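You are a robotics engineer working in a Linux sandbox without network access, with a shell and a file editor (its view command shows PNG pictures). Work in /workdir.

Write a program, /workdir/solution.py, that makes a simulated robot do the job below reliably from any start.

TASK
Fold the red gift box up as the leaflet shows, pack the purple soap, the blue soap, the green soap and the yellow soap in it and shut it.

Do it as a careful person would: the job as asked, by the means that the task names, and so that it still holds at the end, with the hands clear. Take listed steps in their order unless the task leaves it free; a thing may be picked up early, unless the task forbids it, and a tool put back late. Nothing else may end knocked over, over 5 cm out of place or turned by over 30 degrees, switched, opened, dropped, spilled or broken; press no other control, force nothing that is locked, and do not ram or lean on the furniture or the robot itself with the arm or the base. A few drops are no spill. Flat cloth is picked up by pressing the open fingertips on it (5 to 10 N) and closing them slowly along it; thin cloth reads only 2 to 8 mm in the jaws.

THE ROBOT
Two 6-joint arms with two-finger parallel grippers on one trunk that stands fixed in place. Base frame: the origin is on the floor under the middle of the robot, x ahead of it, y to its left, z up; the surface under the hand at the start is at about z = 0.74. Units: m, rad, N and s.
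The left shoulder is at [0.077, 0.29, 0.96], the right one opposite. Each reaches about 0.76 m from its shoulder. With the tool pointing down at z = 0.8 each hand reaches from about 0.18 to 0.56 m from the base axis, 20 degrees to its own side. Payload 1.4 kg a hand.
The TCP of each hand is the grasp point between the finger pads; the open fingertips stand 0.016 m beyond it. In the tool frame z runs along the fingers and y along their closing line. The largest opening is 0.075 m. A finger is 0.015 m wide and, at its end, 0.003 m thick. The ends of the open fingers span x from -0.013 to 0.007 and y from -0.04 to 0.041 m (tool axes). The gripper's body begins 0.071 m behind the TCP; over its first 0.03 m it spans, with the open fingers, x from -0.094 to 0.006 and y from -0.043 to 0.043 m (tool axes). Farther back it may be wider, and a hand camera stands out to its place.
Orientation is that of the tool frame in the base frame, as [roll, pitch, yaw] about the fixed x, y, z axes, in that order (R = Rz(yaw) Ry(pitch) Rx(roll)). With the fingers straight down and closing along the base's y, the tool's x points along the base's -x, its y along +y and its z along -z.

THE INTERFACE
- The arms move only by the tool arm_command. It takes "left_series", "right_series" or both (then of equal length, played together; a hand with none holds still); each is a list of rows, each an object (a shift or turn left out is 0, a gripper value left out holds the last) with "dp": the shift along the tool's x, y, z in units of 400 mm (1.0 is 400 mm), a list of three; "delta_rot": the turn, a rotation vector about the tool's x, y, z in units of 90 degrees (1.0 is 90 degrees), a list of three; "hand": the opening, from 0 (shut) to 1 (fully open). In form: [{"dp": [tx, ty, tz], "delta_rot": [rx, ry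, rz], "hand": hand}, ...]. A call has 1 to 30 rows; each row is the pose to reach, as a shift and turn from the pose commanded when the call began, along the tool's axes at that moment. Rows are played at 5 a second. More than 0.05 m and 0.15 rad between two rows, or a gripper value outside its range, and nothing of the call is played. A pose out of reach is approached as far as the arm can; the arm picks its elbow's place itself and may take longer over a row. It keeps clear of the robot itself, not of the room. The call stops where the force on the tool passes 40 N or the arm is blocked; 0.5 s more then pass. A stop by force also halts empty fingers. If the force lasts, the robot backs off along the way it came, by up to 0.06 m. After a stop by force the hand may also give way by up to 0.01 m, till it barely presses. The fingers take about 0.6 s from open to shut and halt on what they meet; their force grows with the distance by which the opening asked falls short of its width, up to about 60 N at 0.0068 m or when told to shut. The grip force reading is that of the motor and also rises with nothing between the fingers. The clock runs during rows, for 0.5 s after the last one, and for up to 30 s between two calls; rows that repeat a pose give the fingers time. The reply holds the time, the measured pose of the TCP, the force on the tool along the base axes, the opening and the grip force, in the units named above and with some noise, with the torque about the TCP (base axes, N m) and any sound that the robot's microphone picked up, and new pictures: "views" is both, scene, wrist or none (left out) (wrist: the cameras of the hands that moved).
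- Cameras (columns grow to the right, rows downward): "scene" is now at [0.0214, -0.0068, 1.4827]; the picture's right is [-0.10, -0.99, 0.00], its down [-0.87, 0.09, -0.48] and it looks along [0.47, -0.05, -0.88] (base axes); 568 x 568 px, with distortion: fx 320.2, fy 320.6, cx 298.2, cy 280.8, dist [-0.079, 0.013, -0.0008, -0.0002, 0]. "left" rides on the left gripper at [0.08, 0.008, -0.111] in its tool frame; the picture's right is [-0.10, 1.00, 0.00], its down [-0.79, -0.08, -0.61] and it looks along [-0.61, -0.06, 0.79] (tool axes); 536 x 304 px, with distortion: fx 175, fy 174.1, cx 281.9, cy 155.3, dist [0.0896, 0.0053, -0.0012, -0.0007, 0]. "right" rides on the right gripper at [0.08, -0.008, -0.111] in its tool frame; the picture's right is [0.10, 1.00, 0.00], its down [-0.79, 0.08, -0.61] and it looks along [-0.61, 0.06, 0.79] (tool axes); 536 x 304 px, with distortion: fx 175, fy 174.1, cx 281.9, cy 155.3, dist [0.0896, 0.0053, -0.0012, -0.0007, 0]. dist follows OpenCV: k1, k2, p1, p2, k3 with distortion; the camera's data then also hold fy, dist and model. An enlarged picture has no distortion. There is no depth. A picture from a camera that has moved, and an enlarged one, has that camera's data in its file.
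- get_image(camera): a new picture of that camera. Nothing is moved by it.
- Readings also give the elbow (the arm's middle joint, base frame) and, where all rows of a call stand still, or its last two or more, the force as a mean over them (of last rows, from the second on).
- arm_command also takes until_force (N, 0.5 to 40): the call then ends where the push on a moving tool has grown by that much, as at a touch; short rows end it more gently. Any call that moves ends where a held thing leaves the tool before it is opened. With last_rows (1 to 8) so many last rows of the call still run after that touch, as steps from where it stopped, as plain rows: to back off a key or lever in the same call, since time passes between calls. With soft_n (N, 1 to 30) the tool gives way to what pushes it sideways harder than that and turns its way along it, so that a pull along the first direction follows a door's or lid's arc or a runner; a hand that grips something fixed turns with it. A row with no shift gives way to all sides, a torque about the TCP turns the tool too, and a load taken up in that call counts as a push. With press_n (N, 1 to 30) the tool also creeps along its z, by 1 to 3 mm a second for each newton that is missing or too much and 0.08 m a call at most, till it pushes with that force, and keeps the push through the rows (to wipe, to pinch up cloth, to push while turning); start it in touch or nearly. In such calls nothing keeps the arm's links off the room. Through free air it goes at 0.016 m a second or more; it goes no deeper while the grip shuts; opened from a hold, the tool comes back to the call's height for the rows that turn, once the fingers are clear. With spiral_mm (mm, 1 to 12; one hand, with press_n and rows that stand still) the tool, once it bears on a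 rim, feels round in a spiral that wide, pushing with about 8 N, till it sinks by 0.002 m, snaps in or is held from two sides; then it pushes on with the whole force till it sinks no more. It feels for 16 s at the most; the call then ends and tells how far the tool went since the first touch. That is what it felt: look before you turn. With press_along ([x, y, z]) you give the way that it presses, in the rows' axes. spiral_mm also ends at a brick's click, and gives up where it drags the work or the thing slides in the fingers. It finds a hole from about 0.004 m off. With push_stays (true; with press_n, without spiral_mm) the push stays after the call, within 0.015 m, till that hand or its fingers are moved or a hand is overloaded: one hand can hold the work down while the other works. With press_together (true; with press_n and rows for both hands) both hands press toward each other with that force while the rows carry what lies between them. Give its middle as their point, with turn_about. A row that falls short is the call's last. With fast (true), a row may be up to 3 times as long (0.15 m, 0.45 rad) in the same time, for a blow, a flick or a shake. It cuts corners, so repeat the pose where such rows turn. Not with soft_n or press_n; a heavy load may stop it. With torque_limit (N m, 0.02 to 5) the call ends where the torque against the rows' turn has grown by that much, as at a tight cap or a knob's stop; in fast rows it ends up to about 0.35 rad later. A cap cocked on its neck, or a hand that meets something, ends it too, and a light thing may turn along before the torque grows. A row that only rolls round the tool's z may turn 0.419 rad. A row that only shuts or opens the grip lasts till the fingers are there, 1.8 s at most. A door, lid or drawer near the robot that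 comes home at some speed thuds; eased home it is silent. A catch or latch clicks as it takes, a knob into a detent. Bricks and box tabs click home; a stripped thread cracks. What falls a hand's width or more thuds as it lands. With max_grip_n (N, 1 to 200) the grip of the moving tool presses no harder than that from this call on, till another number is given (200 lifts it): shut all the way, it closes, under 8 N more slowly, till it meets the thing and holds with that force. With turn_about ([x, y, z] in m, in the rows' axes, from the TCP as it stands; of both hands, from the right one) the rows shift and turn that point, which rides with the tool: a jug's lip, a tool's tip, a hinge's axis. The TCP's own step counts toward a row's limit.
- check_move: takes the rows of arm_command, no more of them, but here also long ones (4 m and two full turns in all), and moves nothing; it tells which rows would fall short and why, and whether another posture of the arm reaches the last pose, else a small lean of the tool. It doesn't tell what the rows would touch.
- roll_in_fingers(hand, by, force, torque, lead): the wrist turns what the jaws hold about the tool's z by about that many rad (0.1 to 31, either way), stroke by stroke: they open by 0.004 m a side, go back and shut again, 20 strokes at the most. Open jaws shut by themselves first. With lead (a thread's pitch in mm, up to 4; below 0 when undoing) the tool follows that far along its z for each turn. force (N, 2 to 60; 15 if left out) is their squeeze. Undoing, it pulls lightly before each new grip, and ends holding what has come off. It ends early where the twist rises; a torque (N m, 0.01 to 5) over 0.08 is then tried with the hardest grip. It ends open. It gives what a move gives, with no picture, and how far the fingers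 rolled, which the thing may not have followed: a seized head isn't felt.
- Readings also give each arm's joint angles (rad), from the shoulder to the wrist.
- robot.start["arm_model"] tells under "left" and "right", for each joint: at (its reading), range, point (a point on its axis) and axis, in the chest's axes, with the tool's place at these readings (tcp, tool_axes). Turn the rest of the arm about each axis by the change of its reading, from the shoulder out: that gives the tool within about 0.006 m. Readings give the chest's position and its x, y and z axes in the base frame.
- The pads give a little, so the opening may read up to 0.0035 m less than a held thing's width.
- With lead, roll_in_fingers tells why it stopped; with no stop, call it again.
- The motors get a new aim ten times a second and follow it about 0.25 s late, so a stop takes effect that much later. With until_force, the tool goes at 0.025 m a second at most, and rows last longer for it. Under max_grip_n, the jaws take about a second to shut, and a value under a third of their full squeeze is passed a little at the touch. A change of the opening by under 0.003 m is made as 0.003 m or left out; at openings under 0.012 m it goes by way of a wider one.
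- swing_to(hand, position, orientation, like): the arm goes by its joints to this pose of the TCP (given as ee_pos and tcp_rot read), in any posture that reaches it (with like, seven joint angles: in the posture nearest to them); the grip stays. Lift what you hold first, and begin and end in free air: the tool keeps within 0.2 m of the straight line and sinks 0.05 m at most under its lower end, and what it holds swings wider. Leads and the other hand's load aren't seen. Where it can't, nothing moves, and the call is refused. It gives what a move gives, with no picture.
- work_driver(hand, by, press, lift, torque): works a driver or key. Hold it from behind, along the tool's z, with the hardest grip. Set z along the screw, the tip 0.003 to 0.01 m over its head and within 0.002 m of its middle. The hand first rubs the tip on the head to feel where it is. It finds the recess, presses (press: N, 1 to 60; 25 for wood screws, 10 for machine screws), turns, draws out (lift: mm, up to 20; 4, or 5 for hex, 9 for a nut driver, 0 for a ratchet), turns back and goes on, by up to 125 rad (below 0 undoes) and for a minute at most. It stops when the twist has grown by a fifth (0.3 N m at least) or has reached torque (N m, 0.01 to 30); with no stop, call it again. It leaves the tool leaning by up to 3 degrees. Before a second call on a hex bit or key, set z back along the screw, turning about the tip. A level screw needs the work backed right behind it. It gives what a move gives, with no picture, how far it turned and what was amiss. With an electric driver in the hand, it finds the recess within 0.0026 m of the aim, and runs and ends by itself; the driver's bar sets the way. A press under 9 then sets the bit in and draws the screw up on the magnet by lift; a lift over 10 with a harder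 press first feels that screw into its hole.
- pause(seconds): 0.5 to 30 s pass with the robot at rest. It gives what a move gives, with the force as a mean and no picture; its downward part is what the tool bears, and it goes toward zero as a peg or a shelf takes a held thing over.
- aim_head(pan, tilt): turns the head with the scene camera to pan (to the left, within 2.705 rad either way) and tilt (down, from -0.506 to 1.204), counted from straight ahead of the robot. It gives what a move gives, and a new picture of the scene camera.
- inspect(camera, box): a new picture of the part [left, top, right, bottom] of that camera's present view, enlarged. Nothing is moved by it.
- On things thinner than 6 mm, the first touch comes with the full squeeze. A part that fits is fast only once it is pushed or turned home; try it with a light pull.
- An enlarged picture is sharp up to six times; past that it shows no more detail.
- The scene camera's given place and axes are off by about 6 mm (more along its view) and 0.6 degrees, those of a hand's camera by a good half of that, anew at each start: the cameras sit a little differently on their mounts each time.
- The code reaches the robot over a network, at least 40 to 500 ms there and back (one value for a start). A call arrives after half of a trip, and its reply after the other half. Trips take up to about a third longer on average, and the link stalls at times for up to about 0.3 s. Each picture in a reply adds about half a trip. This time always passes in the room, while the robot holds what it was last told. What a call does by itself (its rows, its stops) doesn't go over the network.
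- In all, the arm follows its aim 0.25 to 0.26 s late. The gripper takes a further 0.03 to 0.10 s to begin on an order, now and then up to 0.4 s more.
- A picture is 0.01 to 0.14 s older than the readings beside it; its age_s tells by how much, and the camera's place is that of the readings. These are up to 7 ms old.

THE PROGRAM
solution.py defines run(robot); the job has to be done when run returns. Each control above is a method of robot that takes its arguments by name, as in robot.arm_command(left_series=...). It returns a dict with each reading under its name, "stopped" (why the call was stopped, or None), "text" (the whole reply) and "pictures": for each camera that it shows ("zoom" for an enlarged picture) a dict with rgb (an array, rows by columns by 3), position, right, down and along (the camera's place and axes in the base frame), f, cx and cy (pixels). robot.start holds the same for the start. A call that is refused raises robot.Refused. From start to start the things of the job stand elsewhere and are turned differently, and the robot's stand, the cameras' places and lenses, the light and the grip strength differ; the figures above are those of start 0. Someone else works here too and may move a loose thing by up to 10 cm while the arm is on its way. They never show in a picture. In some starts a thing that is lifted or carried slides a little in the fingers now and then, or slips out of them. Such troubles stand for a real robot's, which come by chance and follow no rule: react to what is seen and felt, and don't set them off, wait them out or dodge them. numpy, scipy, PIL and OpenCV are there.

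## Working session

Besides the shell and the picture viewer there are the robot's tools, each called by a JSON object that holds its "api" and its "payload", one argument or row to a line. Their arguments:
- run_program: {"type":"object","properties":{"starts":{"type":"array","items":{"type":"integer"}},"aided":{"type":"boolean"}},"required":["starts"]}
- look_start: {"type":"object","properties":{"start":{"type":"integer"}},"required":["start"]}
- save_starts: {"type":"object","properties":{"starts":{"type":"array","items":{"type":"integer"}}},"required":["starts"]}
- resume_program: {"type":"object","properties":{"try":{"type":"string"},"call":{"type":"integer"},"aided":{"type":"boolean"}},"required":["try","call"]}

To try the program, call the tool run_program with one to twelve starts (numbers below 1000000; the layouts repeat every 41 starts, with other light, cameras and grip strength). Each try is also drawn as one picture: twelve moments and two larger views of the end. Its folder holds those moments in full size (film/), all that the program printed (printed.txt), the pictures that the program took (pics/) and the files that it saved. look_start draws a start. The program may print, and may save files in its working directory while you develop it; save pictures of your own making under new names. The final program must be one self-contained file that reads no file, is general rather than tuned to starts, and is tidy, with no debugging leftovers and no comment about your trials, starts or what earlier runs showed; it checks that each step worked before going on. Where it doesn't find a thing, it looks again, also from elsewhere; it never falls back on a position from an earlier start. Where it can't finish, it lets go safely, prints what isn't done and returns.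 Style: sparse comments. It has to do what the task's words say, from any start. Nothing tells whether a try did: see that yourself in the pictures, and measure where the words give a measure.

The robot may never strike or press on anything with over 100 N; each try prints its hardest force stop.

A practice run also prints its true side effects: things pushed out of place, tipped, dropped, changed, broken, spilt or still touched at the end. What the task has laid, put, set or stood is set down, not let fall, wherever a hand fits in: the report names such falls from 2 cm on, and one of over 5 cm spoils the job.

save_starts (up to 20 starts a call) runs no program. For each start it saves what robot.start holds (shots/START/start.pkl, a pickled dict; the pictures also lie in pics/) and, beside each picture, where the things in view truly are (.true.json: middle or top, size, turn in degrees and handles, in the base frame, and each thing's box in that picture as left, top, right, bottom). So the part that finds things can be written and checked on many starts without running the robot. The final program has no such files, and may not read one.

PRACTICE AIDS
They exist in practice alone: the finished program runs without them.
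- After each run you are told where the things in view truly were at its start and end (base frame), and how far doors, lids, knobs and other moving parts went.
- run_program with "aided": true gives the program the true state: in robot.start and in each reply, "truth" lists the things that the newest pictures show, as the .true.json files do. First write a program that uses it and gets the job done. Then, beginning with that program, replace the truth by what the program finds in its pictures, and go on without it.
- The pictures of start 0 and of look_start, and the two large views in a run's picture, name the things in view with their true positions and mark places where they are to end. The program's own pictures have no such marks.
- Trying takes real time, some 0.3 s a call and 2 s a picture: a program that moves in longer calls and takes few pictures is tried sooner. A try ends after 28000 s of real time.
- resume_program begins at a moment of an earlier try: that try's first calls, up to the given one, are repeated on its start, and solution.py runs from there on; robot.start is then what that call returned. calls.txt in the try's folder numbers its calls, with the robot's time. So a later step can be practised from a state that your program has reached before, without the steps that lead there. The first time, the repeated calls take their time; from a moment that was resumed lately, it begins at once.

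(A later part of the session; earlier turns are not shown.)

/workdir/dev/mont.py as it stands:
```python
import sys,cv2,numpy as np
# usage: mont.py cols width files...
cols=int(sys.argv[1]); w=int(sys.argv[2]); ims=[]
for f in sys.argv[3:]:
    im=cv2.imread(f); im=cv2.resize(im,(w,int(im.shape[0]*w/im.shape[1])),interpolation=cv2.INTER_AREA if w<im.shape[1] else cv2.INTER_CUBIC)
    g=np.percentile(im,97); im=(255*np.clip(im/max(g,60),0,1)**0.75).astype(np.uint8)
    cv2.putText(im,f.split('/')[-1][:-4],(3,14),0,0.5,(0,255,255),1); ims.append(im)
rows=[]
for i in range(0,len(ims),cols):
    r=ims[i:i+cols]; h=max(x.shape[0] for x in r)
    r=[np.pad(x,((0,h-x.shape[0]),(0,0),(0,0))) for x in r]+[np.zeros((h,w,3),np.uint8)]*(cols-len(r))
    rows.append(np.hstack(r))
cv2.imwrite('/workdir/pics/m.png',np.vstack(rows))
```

```bash
cd /workdir && ls . dev runs && cat mk.sh
```

```text
.:
dev
mk.sh
pics
runs
shots
solution.py
start0

dev:
L.py
e1.py
e2.py
e3.py
e4.py
e5.py
e6.py
e7.py
e8.py
kin.py
lib0.py
lib1.py
mont.py
t1.py
t2.py
u.py
vis0.py

runs:
002_start1
005_start19
006_start19
007_start19
008_start4
009_start4
010_start4
011_start4
012_start4
013_start4
014_start34
015_start34
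016_start34
017_start34
cd /workdir/dev; cat lib0.py kin.py vis0.py lib1.py $1.py > ../solution.py
```

```bash
cd /workdir && cat dev/lib0.py dev/kin.py dev/vis0.py dev/lib1.py
```

```text
import numpy as np, json
from scipy.spatial.transform import Rotation as Rot
np.set_printoptions(precision=4, suppress=True, linewidth=200)
def rpy(v): return Rot.from_euler('xyz', v).as_matrix()
def rv(v): return Rot.from_rotvec(v).as_matrix()
def lg(R): return Rot.from_matrix(R).as_rotvec()
def unit(v): v=np.asarray(v,float); return v/np.linalg.norm(v)
def axes(z,x):
    z=unit(z); x=np.asarray(x,float); x=unit(x-z*(x@z)); return np.c_[x,np.cross(z,x),z]
class Bot:
    def __init__(s,robot):
        s.r=robot; s.last=robot.start; s.cmd={h:s.read(h) for h in ('left','right')}; s.log=[]; s.n=0
    def read(s,h): return np.array(s.last[h+'_ee_pos']), rpy(s.last[h+'_tcp_rot'])
    def call(s,name,**k):
        r=getattr(s.r,name)(**k); s.n+=1
        if 'left_ee_pos' in r: s.last=r
        s.log.append({'n':s.n,'name':name,**{a:b for a,b in r.items() if a not in('pictures','text')}})
        return r
    def rows(s,h,path,hand=None):
        p0,R0=s.cmd[h]; out=[]
        for p,R in path:
            row={'dp':(R0.T@(p-p0)/0.4).tolist(),'delta_rot':(lg(R0.T@R)/(np.pi/2)).tolist()}
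            if hand is not None: row['hand']=hand
            out.append(row)
        return out
    def line(s,h,p,R=None,step=0.04,rs=0.13,hold=0):
        p0,R0=s.cmd[h]; R=R0 if R is None else R; p=np.asarray(p,float); w=lg(R0.T@R)
        n=max(1,int(np.ceil(max(np.linalg.norm(p-p0)/step,np.linalg.norm(w)/rs))))
        return [(p0+(p-p0)*t,R0@rv(w*t)) for t in np.arange(1,n+1)/n]+[(p,R)]*hold
    def play(s,h,path,hand=None,**k):
        for i in range(0,len(path),30):
            part=path[i:i+30]
            r=s.call('arm_command',**{h+'_series':s.rows(h,part,hand)},**k)
            s.cmd[h]=part[-1]
            more=[l for l in r['text'].split('\n') if not l.startswith(('left_','right_','chest','head pan','clock')) and 'joints allow' not in l]
            if more: print('   !',s.n,' | '.join(more)[:330])
            if r['stopped'] or 'short' in r['text']:
                s.cmd[h]=s.read(h); break
        return r
    def go(s,h,p,R=None,hand=None,step=0.04,hold=0,**k): return s.play(h,s.line(h,p,R,step,hold=hold),hand,**k)
    def swing(s,h,p,R):
        r=s.call('swing_to',hand=h,position=list(map(float,p)),orientation=Rot.from_matrix(R).as_euler('xyz').tolist()); s.cmd[h]=(np.array(p,float),R); return r
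    def show(s,h,tag=''):
        p,R=s.read(h); pc,Rc=s.cmd[h]; r=s.last
        print(s.n,tag,h[0],'p',p,'err',np.round((p-pc)*1000,1),np.round(np.degrees(lg(R@Rc.T)),1),'F',r[h+'_force'],'o',r[h+'_opening'],r['stopped'] or '')
    def save(s): json.dump(s.log,open('log.json','w'),default=lambda o:o.tolist())
def extra(r): 
    return ' | '.join(l for l in r['text'].split('\n') if not l.startswith(('left_','right_','chest','head pan','clock')))
TIP=np.array([-0.003,0,0.016])
def things(b):
    r=b.call('get_image',camera='scene'); return {t['name'][13:] or 'box':t for t in r['truth'] if t['name'].startswith('red')}
def angles(b,tag=''):
    T=things(b); print('  ',b.n,tag,{k:v['now'] for k,v in T.items() if abs(v.get('now',0))>0.5},[T['box'][k] for k in('centre','yaw','tilt')] if 'box' in T else '')
    return T
def frame(c,yaw):
    R=rv([0,0,np.radians(yaw)]); c=np.array([c[0],c[1],0.74])
    return (lambda x,y,z: c+R@np.array([x,y,z])/1000),R
def tip(b,h,p,R=None,**k):
    R=b.cmd[h][1] if R is None else R
    return b.go(h,np.asarray(p)-R@TIP,R,**k)
def tips(b,h,ps,R=None,**k):
    R=b.cmd[h][1] if R is None else R
    return b.play(h,[(np.asarray(p)-R@TIP,R) for p in ps],**k)
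LO=np.array([-2.583,-1.536,0.035,-1.536,0.035,-2.059]); HI=np.array([3.019,2.059,3.054,1.536,3.107,2.059])
SIDE={'left':1.0,'right':-1.0}
UP=np.array([0.,0.,1.])
def ik(h,p,R):
    """Joint angles, the margin to the nearest limit (rad) and the joints' places."""
    s=SIDE[h]; W=p+R@[-0.0438,0,-0.1664]; d=W-[0.06,0.3*s,0.96]
    a=np.arctan2(d[1],d[0]); r=np.array([np.cos(a),np.sin(a),0]); t=np.array([-r[1],r[0],0]); z=R[:,2]
    pitch=np.arctan2(z@r,z[2])%(2*np.pi); u=r*np.sin(pitch)+UP*np.cos(pitch)
    q5=np.pi/2+s*np.arcsin(np.clip(z@t,-1,1)); x0=np.cross(t,u)
    q6=-s*np.arctan2(np.cross(x0,R[:,0])@z,x0@R[:,0])
    e=d-0.074*u-0.02*r; L=np.linalg.norm(e); c=(L*L-0.264**2-0.2522**2)/(2*0.264*0.2522)
    bend=np.arccos(np.clip(c,-1,1))
    q2=np.arctan2(e@r,e[2])-np.arctan2(0.2522*np.sin(bend),0.264+0.2522*np.cos(bend)); q3=bend+0.2402
    q=np.array([-s*a,q2,q3,pitch-q2-q3,q5,q6])
    m=min((q-LO).min(),(HI-q).min(),(0.5162-L)*10)
    S=np.array([0.06,0.3*s,0.96])+0.02*r
    return q,m,[S,S+0.264*(r*np.sin(q2)+UP*np.cos(q2)),W-0.074*u,W]
def fk(h,q):
    s=SIDE[h]; a=-s*q[0]; r=np.array([np.cos(a),np.sin(a),0]); t=np.array([-r[1],r[0],0])
    v=lambda b:r*np.sin(b)+UP*np.cos(b)
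    u=v(q[1]+q[2]+q[3]); W=np.array([0.06,0.3*s,0.96])+0.02*r+0.264*v(q[1])+0.2522*v(q[1]+q[2]-0.2402)+0.074*u
    z=u*np.sin(q[4])-s*t*np.cos(q[4]); x=rv(-s*q[5]*z)@np.cross(t,u); R=np.c_[x,np.cross(z,x),z]
    return W-R@[-0.0438,0,-0.1664],R
import cv2
from scipy.ndimage import map_coordinates
from scipy.optimize import least_squares
HALF=[(0,-186),(32,-186),(34,-189),(66,-189),(68,-186),(85.5,-186),(88.5,-141.4),(88.5,-134.6),(91.5,-134.6),(94.5,-134.6),(94.5,-141.7),(129,-141.7),(138,-123),(138,-83.2),(139.7,-83.2),(139.7,83.2),(138,83.2),(138,119),(128,137.3),(94.5,137.3),(87,137.3),(87,141),(96,146),(106,153),(116,166),(127,184),(127,276),(87,290),(87,297.7),(82,297.7),(71,336.5),(0,336.5)]
OUT=np.array(HALF+[(-x,y) for x,y in HALF[-2:0:-1]],float)/1000
def project(c,P):
    d=np.asarray(P,float)-c['position']
    z=np.maximum(d@c['along'],1e-3); x=d@c['right']/z; y=d@c['down']/z
    if c.get('dist') is not None:
        k1,k2,p1,p2,k3=c['dist']; r2=np.minimum(x*x+y*y,4); s=1+k1*r2+k2*r2*r2+k3*r2**3
        x,y=x*s+2*p1*x*y+p2*(r2+2*x*x), y*s+p1*(r2+2*y*y)+2*p2*x*y
    return np.stack([c['f']*x+c['cx'],c.get('fy',c['f'])*y+c['cy']],-1)
def ray(c,uv):
    uv=np.asarray(uv,float); K=np.array([[c['f'],0,c['cx']],[0,c.get('fy',c['f']),c['cy']],[0,0,1]])
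    xy=cv2.undistortPoints(uv.reshape(-1,1,2),K,None if c.get('dist') is None else np.array(c['dist'],float)).reshape(uv.shape)
    return xy[...,:1]*c['right']+xy[...,1:]*c['down']+c['along']
def moved(c,x,about):
    Q=rv(x[3:6]); return {**c,'position':about+Q@(c['position']-about)+x[:3],**{k:Q@c[k] for k in('right','down','along')}}
def outline(step=0.004):
    P=[];N=[]
    polys=[OUT]+[np.array([(a,-81.8),(a,-77.2),(b,-77.2),(b,-81.8)])/1000 for a,b in((32,68),(-68,-32))]
    for poly in polys[:1]:
        for a,b in zip(poly,np.roll(poly,-1,0)):
            L=np.linalg.norm(b-a)
            if L<0.009: continue
            n=int(L/step)
            for t in (np.arange(n)+0.5)/n: P.append(np.r_[a+(b-a)*t,0]); N.append([(b-a)[1]/L,-(b-a)[0]/L,0])
    return np.array(P),np.array(N)
def fitcam(c,c0,RB,about,ranges=(25,15,8,4,3),x=None):
    im=cv2.GaussianBlur(c['rgb'].astype(np.float32),(0,0),0.7); red=np.log((im[...,0]+8)/(im[...,1]+8)); H,W=red.shape
    P,N=outline(); P=c0+P@RB.T; N=N@RB.T
    P[:,2]+=np.where(((c['position']-P)*N).sum(1)>0,0.0,0.003)
    x=np.zeros(6) if x is None else x; T=np.cross(UP,N)
    for rg in ranges:
        k=moved(c,x,about); uv=project(k,P); tt=project(k,P+0.001*T)-uv; n=np.c_[tt[:,1],-tt[:,0]]; n/=np.linalg.norm(n,axis=1)[:,None]+1e-9
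        n*=np.sign(((project(k,P+0.001*N)-uv)*n).sum(1))[:,None]
        s=np.arange(-rg-3,rg+3.1,0.5); Q=uv[:,None]+s[None,:,None]*n[:,None]
        v=map_coordinates(red,[Q[...,1],Q[...,0]],order=1,mode='nearest'); g=map_coordinates(im[...,1],[Q[...,1],Q[...,0]],order=1,mode='nearest')
        d=(v[:,:-4]-v[:,4:])[:,4:-4]; j=np.argmax(d*np.exp(-0.5*(s[6:-6]/rg)**2),1); i=np.arange(len(P))
        gi,go=g[i,j+1],g[i,j+11]
        w=np.array([np.clip((g[a,j[a]+1:j[a]+12]-gi[a])/max(go[a]-gi[a],1),-0.3,1.3).mean() for a in i])
        e=uv+(s[j+6]+(0.5-w)*5.5)[:,None]*n
        ok=(d[i,j]>0.2)&(e[:,0]>3)&(e[:,0]<W-4)&(e[:,1]>3)&(e[:,1]<H-4)&((P-k['position'])@k['along']>0.03)&(go>gi*1.3)
        f=lambda x:np.r_[((project(moved(c,x,about),P[ok])-e[ok])*n[ok]).sum(1),x[:3]/0.01,x[3:]/0.08]
        r=least_squares(f,x,loss='cauchy',f_scale=max(rg/6,0.5),x_scale=[0.001]*3+[0.005]*3); x=r.x
    res=r.fun[:-6]
    return x,(np.abs(res)<1).sum(),np.median(np.abs(res)),e[ok],P
class Rig(Bot):
    def __init__(s,robot):
        super().__init__(robot); s.E={h:(np.zeros(3),np.eye(3)) for h in SIDE}
    def true(s,h):
        p,R=s.read(h); return p+R@TIP+s.E[h][0],s.E[h][1]@R
    def order(s,h,p,R):
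        Rc=s.E[h][1].T@R; return np.asarray(p)-s.E[h][0]-Rc@TIP,Rc
    def aim(s,h):
        p,R=s.cmd[h]; return p+R@TIP+s.E[h][0],s.E[h][1]@R
    def to(s,h,p,R=None,**k):
        R=s.aim(h)[1] if R is None else R; pc,Rc=s.order(h,p,R); m=ik(h,pc,Rc)[1]
        if m<0.03: print('LOW MARGIN',h,p,round(m,2),ik(h,pc,Rc)[0])
        return s.go(h,pc,Rc,**k)
    def via(s,h,ps,R=None,**k):
        R=s.aim(h)[1] if R is None else R
        return s.play(h,[s.order(h,*(p if isinstance(p,tuple) else (p,R))) for p in ps],**k)
    def calib(s,h,c0,RB):
        c=s.call('get_image',camera=h)['pictures'][h]; p,R=s.read(h)
        x,n,m,e,P=fitcam(c,c0,RB,p+R@TIP); s.E[h]=(x[:3],rv(x[3:])); print('  calib',h,np.round(x[:3]*1000,1),np.round(np.degrees(x[3:]),1),n,round(m,2))
    def sh(s,h,tag=''):
        p,R=s.true(h); print(s.n,tag,h[0],np.round(s.RB.T@(p-s.c0)*1000,1),'err',np.round(s.RB.T@(p-s.aim(h)[0])*1000,1),'F',np.round(s.RB.T@s.last[h+'_force'],0),'o',s.last[h+'_opening'],(s.last['stopped'] or '')[:90], s.last.get('sound',''))
    def locate(s):
        T=things(s); c=np.array(T['box']['centre']); a=T['box']['yaw']
        B,RB=frame(c,a); s.c0=B(0,0,0); s.RB=RB; return B,RB
def zoomat(b,cam,p,half):
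    c=b.call('get_image',camera=cam)['pictures'][cam]; u=project(c,p); H,W=c['rgb'].shape[:2]
    hw=half; hh=half*H/W
    x=np.clip(u[0],hw,W-hw); y=np.clip(u[1],hh,H-hh)
    return b.call('inspect',camera=cam,box=[int(x-hw),int(y-hh),int(x+hw),int(y+hh)])
def sa(b,h,tag=''):
    p,R=b.true(h); r=b.last; T=things(b)
    print(b.n,tag,h[0],np.round(b.RB.T@(p-b.c0)*1000,1),'e',np.round(b.RB.T@(p-b.aim(h)[0])*1000,0),'F',np.round(b.RB.T@r[h+'_force'],0),(r['stopped'] or '')[:60],{k:v['now'] for k,v in T.items() if abs(v.get('now',0))>0.5},np.round(b.RB.T@(T['box']['centre']-b.c0)*1000) if 'box' in T else '',T.get('box',{}).get('yaw'),T.get('box',{}).get('tilt'))
    return T
```

View /workdir/start0/pics/000_scene.png

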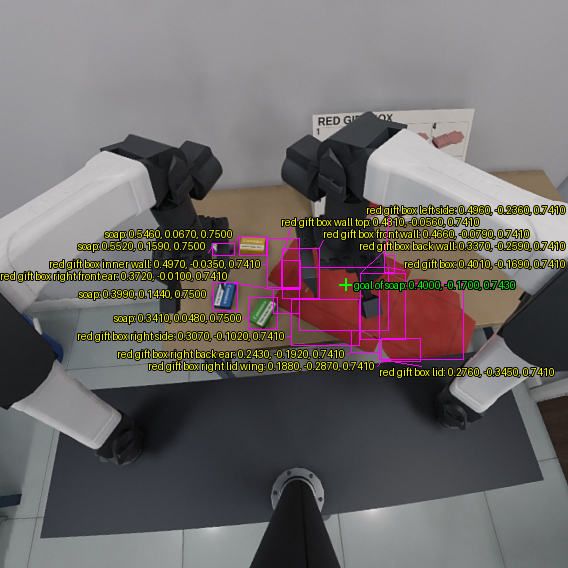

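```bash
cd /workdir && ls pics runs/002_start1 runs/002_start1/pics runs/016_start34 runs/016_start34/pics && cat runs/016_start34/calls.txt | head -60 && cat dev/e7.py dev/e8.py
```

```text
pics:
m.png

runs/002_start1:
pics

runs/002_start1/pics:
000_left.json
000_left.png
000_right.json
000_right.png
000_scene.json
000_scene.png

runs/016_start34:
calls.txt
film
film.png
log.json
pics
printed.txt
solution.py

runs/016_start34/pics:
000_left.json
000_left.png
000_right.json
000_right.png
000_scene.json
000_scene.png
001_scene.json
001_scene.png
003_right.json
003_right.png
007_scene.json
007_scene.png
009_scene.json
009_scene.png
011_scene.json
011_scene.png
014_scene.json
014_scene.png
017_left.json
017_left.png
021_left.json
021_left.png
021_scene.json
021_scene.png
022_scene.json
022_scene.png
024_scene.json
024_scene.png
025_left.json
025_left.png
026_zoom.json
026_zoom.png
028_scene.json
028_scene.png
030_scene.json
030_scene.png
031_left.json
031_left.png
032_zoom.json
032_zoom.png
034_scene.json
034_scene.png
036_scene.json
036_scene.png
037_left.json
037_left.png
038_zoom.json
038_zoom.png
040_scene.json
040_scene.png
042_scene.json
042_scene.png
043_left.json
043_left.png
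044_zoom.json
044_zoom.png
046_scene.json
046_scene.png
048_scene.json
048_scene.png
049_left.json
049_left.png
050_zoom.json
050_zoom.png
052_scene.json
052_scene.png
054_scene.json
054_scene.png
055_left.json
055_left.png
056_zoom.json
056_zoom.png
058_scene.json
058_scene.png
060_scene.json
060_scene.png
061_left.json
061_left.png
062_zoom.json
062_zoom.png
064_scene.json
064_scene.png
066_scene.json
066_scene.png
067_left.json
067_left.png
068_zoom.json
068_zoom.png
070_scene.json
070_scene.png
071_left.json
071_left.png
071_scene.json
071_scene.png
074_scene.json
074_scene.png
1 0.1 s get_image
2 2.5 s arm_command
3 2.7 s get_image
4 4.2 s arm_command
5 5.6 s arm_command
6 5.8 s get_image
7 8.8 s arm_command
8 9.0 s get_image
9 10.1 s arm_command
10 10.4 s get_image
11 11.9 s arm_command
12 13.7 s arm_command
13 13.9 s get_image
14 16.6 s arm_command
15 18.4 s arm_command
16 18.6 s get_image
17 20.2 s arm_command
18 21.4 s arm_command
19 22.3 s arm_command
20 22.9 s get_image
21 25.8 s arm_command
22 26.0 s get_image
23 26.4 s get_image
24 26.7 s inspect
25 28.2 s arm_command
26 28.4 s get_image
27 31.3 s arm_command
28 31.6 s get_image
29 31.9 s get_image
30 32.4 s inspect
31 34.1 s arm_command
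32 34.3 s get_image
33 38.2 s arm_command
34 38.4 s get_image
35 38.8 s get_image
36 39.2 s inspect
37 41.3 s arm_command
38 41.5 s get_image
39 46.4 s arm_command
40 46.6 s get_image
41 47.0 s get_image
42 47.4 s inspect
43 49.5 s arm_command
44 49.7 s get_image
45 54.4 s arm_command
46 54.6 s get_image
47 55.0 s get_image
48 55.4 s inspect
49 57.5 s arm_command
50 57.8 s get_image
51 62.5 s arm_command
52 62.8 s get_image
53 63.2 s get_image
54 63.5 s inspect
55 65.6 s arm_command
56 65.9 s get_image
57 70.5 s arm_command
58 70.8 s get_image
59 71.2 s get_image
60 71.6 s inspect
def run(robot):
    b=Rig(robot); B,RB=b.locate(); X,Y=RB[:,0],RB[:,1]
    RR=axes(-UP-0.25*Y,Y)
    b.to('right',B(-40,50,100),RR,hand=0.6); b.calib('right',b.c0,RB)
    b.to('right',B(-40,50,15),RR); b.to('right',B(-40,50,-1),step=0.01,hold=1); sa(b,'right')
    b.to('right',B(45,50,0),step=0.01,hold=1); sa(b,'right')
    b.to('right',B(25,50,30)); 
    B,RB=b.locate(); X,Y=RB[:,0],RB[:,1]
    b.to('right',B(-50,30,30),hand=0); b.to('right',B(-50,30,-4),step=0.01,hold=1); sa(b,'right')
    h='left'; t=np.radians(45)
    RL=max((axes(-UP*np.cos(t)-X*np.sin(t)+0.3*Y,s*Y) for s in(1,-1)),key=lambda R:ik(h,B(140,-60,0),R)[1]); print(ik(h,B(140,-60,0),RL)[:2])
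    b.to(h,[0.36,0.15,0.95],RL,hand=0); b.to(h,B(140,-50,100),RL,hand=0); b.calib(h,b.c0,RB)
    b.to(h,B(155,-50,30)); b.to(h,B(155,-50,-22)); b.to(h,B(128,-50,-22),views='both'); sa(b,h)
    def at(a,r=38):
        t=np.radians(a); return B(91.5+r*np.cos(t)+5*np.sin(t),-50,1.5+r*np.sin(t)-5*np.cos(t))
    a0=-20
    for top in (10,20,45,70,90,110,130,150):
        b.via(h,[at(a) for a in np.arange(a0,top+1,5)]+[at(top)]*3,RL); sa(b,h,top); zoomat(b,h,at(top),90)
        a0=max(-10,top-55)
        b.via(h,[at(a) for a in np.arange(top,a0-1,-10)],RL); sa(b,h,'back')
    b.to(h,B(150,-50,30),views='both')
    for i in range(1): b.call('pause',seconds=20); sa(b,h)
    b.save()
def run(robot):
    b=Rig(robot); B,RB=b.locate(); X,Y=RB[:,0],RB[:,1]
    RR=axes(-UP-0.25*Y,Y)
    b.to('right',B(-40,50,100),RR,hand=0.6); b.calib('right',b.c0,RB)
    b.to('right',B(-40,50,15),RR); b.to('right',B(-40,50,-1),step=0.01,hold=1); sa(b,'right')
    b.to('right',B(45,50,0),step=0.01,hold=1); sa(b,'right')
    b.to('right',B(25,50,30)); 
    B,RB=b.locate(); X,Y=RB[:,0],RB[:,1]
    b.to('right',B(0,200,150))
    h='left'
    def pose(a,op,r=10,y=-30,side=1):
        t=np.radians(a); d=np.cos(t)*X+np.sin(t)*UP; n=-np.sin(t)*X+np.cos(t)*UP
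        return B(91.5,y,1.5)+d*r/1000-n*side*max(0,op*0.0375-0.002),axes(-d,sg*Y)
    sg=max((1,-1),key=lambda s:ik(h,B(140,-60,0),axes(-X-UP,s*Y))[1])
    p,R=pose(45,0.6)
    b.to(h,[0.36,0.15,0.95],R,hand=0.6); b.to(h,B(130,-30,100),R); b.calib(h,b.c0,RB)
    b.to(h,p+0.03*X+0.03*UP); b.to(h,p+0.025*X+0.003*UP); b.to(h,p+0.002*UP,views='both'); sa(b,h)
    for op in (0.45,0.3,0.15,0):
        b.to(h,pose(45,op)[0],hand=op,hold=1); sa(b,h,op)
    zoomat(b,h,p,90)
    a0=45
    for top in (45,70,90,110,130):
        b.via(h,[pose(a,0) for a in np.arange(a0,top+1,5)]+[pose(top,0)]*3); sa(b,h,top); print(b.last['left_opening'],RB.T@b.last['left_wrist_torque'])
        for back in (10,20,30):
            b.via(h,[pose(top-back+5,0),pose(top-back,0),pose(top-back,0)]); sa(b,h,top-back); print(RB.T@b.last['left_wrist_torque'])
        b.to(h,*pose(top-30,0),hand=0.3,hold=2); sa(b,h,'open'); b.to(h,*pose(top-30,0),hand=0,hold=2); a0=top-25
    b.to(h,*pose(100,0),hand=0.4,hold=2); b.to(h,pose(100,0)[0]+0.08*UP,views='both'); sa(b,h)
    for i in range(1): b.call('pause',seconds=20); sa(b,h)
    b.save()
```

```bash
cd /workdir && ls runs/005_start19/pics runs/006_start19/pics | head -80; cat dev/e1.py; cat shots/0/pics/000_scene.true.json | head -c 5000
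```

```text
runs/005_start19/pics:
000_left.json
000_left.png
000_right.json
000_right.png
000_scene.json
000_scene.png
003_scene.json
003_scene.png
004_zoom.json
004_zoom.png
005_zoom.json
005_zoom.png
006_zoom.json
006_zoom.png
007_zoom.json
007_zoom.png
008_zoom.json
008_zoom.png
009_zoom.json
009_zoom.png
010_zoom.json
010_zoom.png
011_zoom.json
011_zoom.png

runs/006_start19/pics:
000_left.json
000_left.png
000_right.json
000_right.png
000_scene.json
000_scene.png
001_right.json
001_right.png
003_right.json
003_right.png
004_right.json
004_right.png
004_scene.json
004_scene.png
015_right.json
015_right.png
017_right.json
017_right.png
018_right.json
018_right.png
019_right.json
019_right.png
020_right.json
020_right.png
021_right.json
021_right.png
022_right.json
022_right.png
024_right.json
024_right.png
025_right.json
025_right.png
026_right.json
026_right.png
027_right.json
027_right.png
029_right.json
029_right.png
030_right.json
030_right.png
034_zoom.json
034_zoom.png
036_zoom.json
036_zoom.png
def run(robot):
    b=Bot(robot); h='right'
    D=axes([0,0,-1],[-1,0,0])
    r=b.go(h,[0.36,-0.195,0.85],D,hand=0,views='wrist'); b.show(h); print(extra(r))
    r=b.call('pause',seconds=2); b.show(h)
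    r=b.go(h,[0.36,-0.195,0.80],D,views='wrist'); b.show(h)
    r=b.go(h,[0.36,-0.195,0.74],D,step=0.004,until_force=4,views='both'); b.show(h); print(extra(r))
    r=b.call('pause',seconds=1); b.show(h)
    p=b.cmd[h][0]
    for dz in (-0.002,-0.004,-0.008,-0.012,0,0.005,0.02):
        r=b.go(h,p+[0,0,dz],hold=2); b.show(h,dz)
    r=b.call('check_move',right_series=b.rows(h,[(np.array([0.9,-0.2,0.8]),D)])); print(r['text'], r.keys())
    for d in ([0.05,0,0],[0.055,0,0],[0.05,0,0],[0.045,0,0],[0,0.05,0],[0,0.055,0],[0,0.05,0],[0,0.045,0]):
        r=b.go(h,p+[0,0,0.04]+d,views='wrist'); b.show(h,d)
    for z,x in (([0.5,0,-0.86],[-1,0,0]),([0,0.5,-0.86],[-1,0,0]),([0,-0.5,-0.86],[-1,0,0]),([0,0,-1],[0,1,0]),([0,0,-1],[0,-1,0])):
        r=b.go(h,p+[0,0,0.06],axes(z,x),views='wrist'); b.show(h,z); print(r['right_joint angles'])
    b.swing('right',[0.33,-0.1,0.95],axes([0,1,-0.3],[0,0,-1]))
    b.swing('left',[0.25,0.3,0.95],axes([0,0,-1],[-0.3,1,0]))
    b.call('inspect',camera='scene',box=[260,130,460,330])
    b.swing('right',[0.33,-0.1,0.95],axes([0,1,-0.3],[-1,0,0]))
    b.call('inspect',camera='scene',box=[260,130,460,330])
    b.save()
{"time_s": 0.0, "things": [{"name": "red gift box", "centre": [0.401, -0.169, 0.741], "size": [0.183, 0.173, 0.003], "yaw": 145.0, "tilt": 0, "foot_top_z": [0.74, 0.743], "box": [299, 267, 388, 330]}, {"name": "soap", "centre": [0.552, 0.159, 0.75], "size": [0.068, 0.044, 0.021], "yaw": -144.0, "tilt": 0, "foot_top_z": [0.74, 0.761], "box": [212, 243, 234, 255]}, {"name": "red gift box inside", "top": [0.4, -0.17, 0.743], "size": [0.156, 0.136], "yaw": 145.0}, {"name": "soap", "centre": [0.399, 0.144, 0.75], "size": [0.068, 0.044, 0.021], "yaw": 167.0, "tilt": 0, "foot_top_z": [0.74, 0.761], "box": [213, 282, 237, 310]}, {"name": "soap",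 "centre": [0.341, 0.048, 0.75], "size": [0.068, 0.044, 0.021], "yaw": -33.0, "tilt": 0, "foot_top_z": [0.74, 0.761], "box": [248, 297, 277, 329]}, {"name": "soap", "centre": [0.546, 0.067, 0.75], "size": [0.068, 0.044, 0.021], "yaw": -100.0, "tilt": 0, "foot_top_z": [0.74, 0.761], "box": [239, 236, 266, 255]}, {"name": "red gift box right side", "centre": [0.307, -0.102, 0.741], "moves": "turns", "axis": [0.58, 0.81, 0.0], "pivot": [0.327, -0.116, 0.741], "now": 0.0, "shut_open": [90.0, 0.0], "box": [291, 299, 359, 345]}, {"name": "red gift box right back ear", "centre": [0.243, -0.192, 0.741], "handles": [[0.235, -0.211, 0.741]], "moves": "turns", "axis": [-0.81, 0.58, 0.0], "pivot": [0.258, -0.169, 0.741], "now": 0.0, "shut_open": [90.0, 0.0], "box": [351, 330, 379, 352]}, {"name": "red gift box right front ear", "centre": [0.372, -0.01, 0.741], "handles": [[0.389, 0.006, 0.741]], "moves": "turns", "axis": [0.81, -0.58, 0.0], "pivot": [0.355, -0.034, 0.741], "now": -0.0, "shut_open": [90.0, 0.0], "box": [273, 289, 299, 313]}, {"name": "red gift box back wall", "centre": [0.337, -0.259, 0.741], "moves": "turns", "axis": [-0.81, 0.58, 0.0], "pivot": [0.351, -0.24, 0.741], "now": -0.0, "shut_open": [90.0, 0.0], "box": [360, 273, 405, 339]}, {"name": "red gift box right lid wing", "centre": [0.188, -0.287, 0.741], "handles": [[0.171, -0.288, 0.741]], "moves": "turns", "axis": [0.58, 0.81, 0.0], "pivot": [0.205, -0.295, 0.741], "now": 0.0, "shut_open": [90.0, 0.0], "box": [381, 338, 420, 361]}, {"name": "red gift box front wall", "centre": [0.466, -0.079, 0.741], "moves": "turns", "axis": [0.81, -0.58, 0.0], "pivot": [0.452, -0.098, 0.741], "now": -0.0, "shut_open": [90.0, 0.0], "box": [282, 248, 319, 298]}, {"name": "red gift box inner wall", "centre": [0.497, -0.035, 0.741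], "handles": [[0.506, -0.022, 0.741]], "moves": "turns", "axis": [0.81, -0.58, 0.0], "pivot": [0.483, -0.054, 0.741], "now": -0.0, "shut_open": [90.0, 0.0], "box": [267, 238, 299, 287]}, {"name": "red gift box wall top", "centre": [0.481, -0.056, 0.741], "moves": "turns", "axis": [0.81, -0.58, 0.0], "pivot": [0.479, -0.059, 0.741], "now": -0.0, "shut_open": [90.0, 0.0], "box": [281, 260, 300, 288]}, {"name": "red gift box lid", "centre": [0.276, -0.345, 0.741], "moves": "turns", "axis": [-0.81, 0.58, 0.0], "pivot": [0.323, -0.279, 0.741], "now": 0.0, "shut_open": [90.0, 0.0], "box": [379, 283, 463, 359]}, {"name": "red gift box left side", "centre": [0.496, -0.236, 0.741], "moves": "turns", "axis": [-0.58, -0.81, 0.0], "pivot": [0.476, -0.222, 0.741], "now": 0.0, "shut_open": [90.0, 0.0], "box": [384, 255, 394, 272]}]}
```

```bash
cd /workdir && python dev/mont.py 3 1500 runs/005_start19/pics/00[3-9]_*.png runs/005_start19/pics/01[01]_zoom.png
```

```text
(no output)
```

View /workdir/pics/m.png

```text
read_image /workdir/pics/m.png failed: ret.returncode=1, ret.stderr=b'convert: the picture is 4500x4500 pixels; each side may be at most 4096\n'
```

```bash
cd /workdir && cat dev/mont.py; python dev/mont.py 3 560 runs/005_start19/pics/00[3-9]_*.png runs/005_start19/pics/01[01]_zoom.png
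```

```text
import sys,cv2,numpy as np
# usage: mont.py cols width files...
cols=int(sys.argv[1]); w=int(sys.argv[2]); ims=[]
for f in sys.argv[3:]:
    im=cv2.imread(f); im=cv2.resize(im,(w,int(im.shape[0]*w/im.shape[1])),interpolation=cv2.INTER_AREA if w<im.shape[1] else cv2.INTER_CUBIC)
    g=np.percentile(im,97); im=(255*np.clip(im/max(g,60),0,1)**0.75).astype(np.uint8)
    cv2.putText(im,f.split('/')[-1][:-4],(3,14),0,0.5,(0,255,255),1); ims.append(im)
rows=[]
for i in range(0,len(ims),cols):
    r=ims[i:i+cols]; h=max(x.shape[0] for x in r)
    r=[np.pad(x,((0,h-x.shape[0]),(0,0),(0,0))) for x in r]+[np.zeros((h,w,3),np.uint8)]*(cols-len(r))
    rows.append(np.hstack(r))
cv2.imwrite('/workdir/pics/m.png',np.vstack(rows))
```

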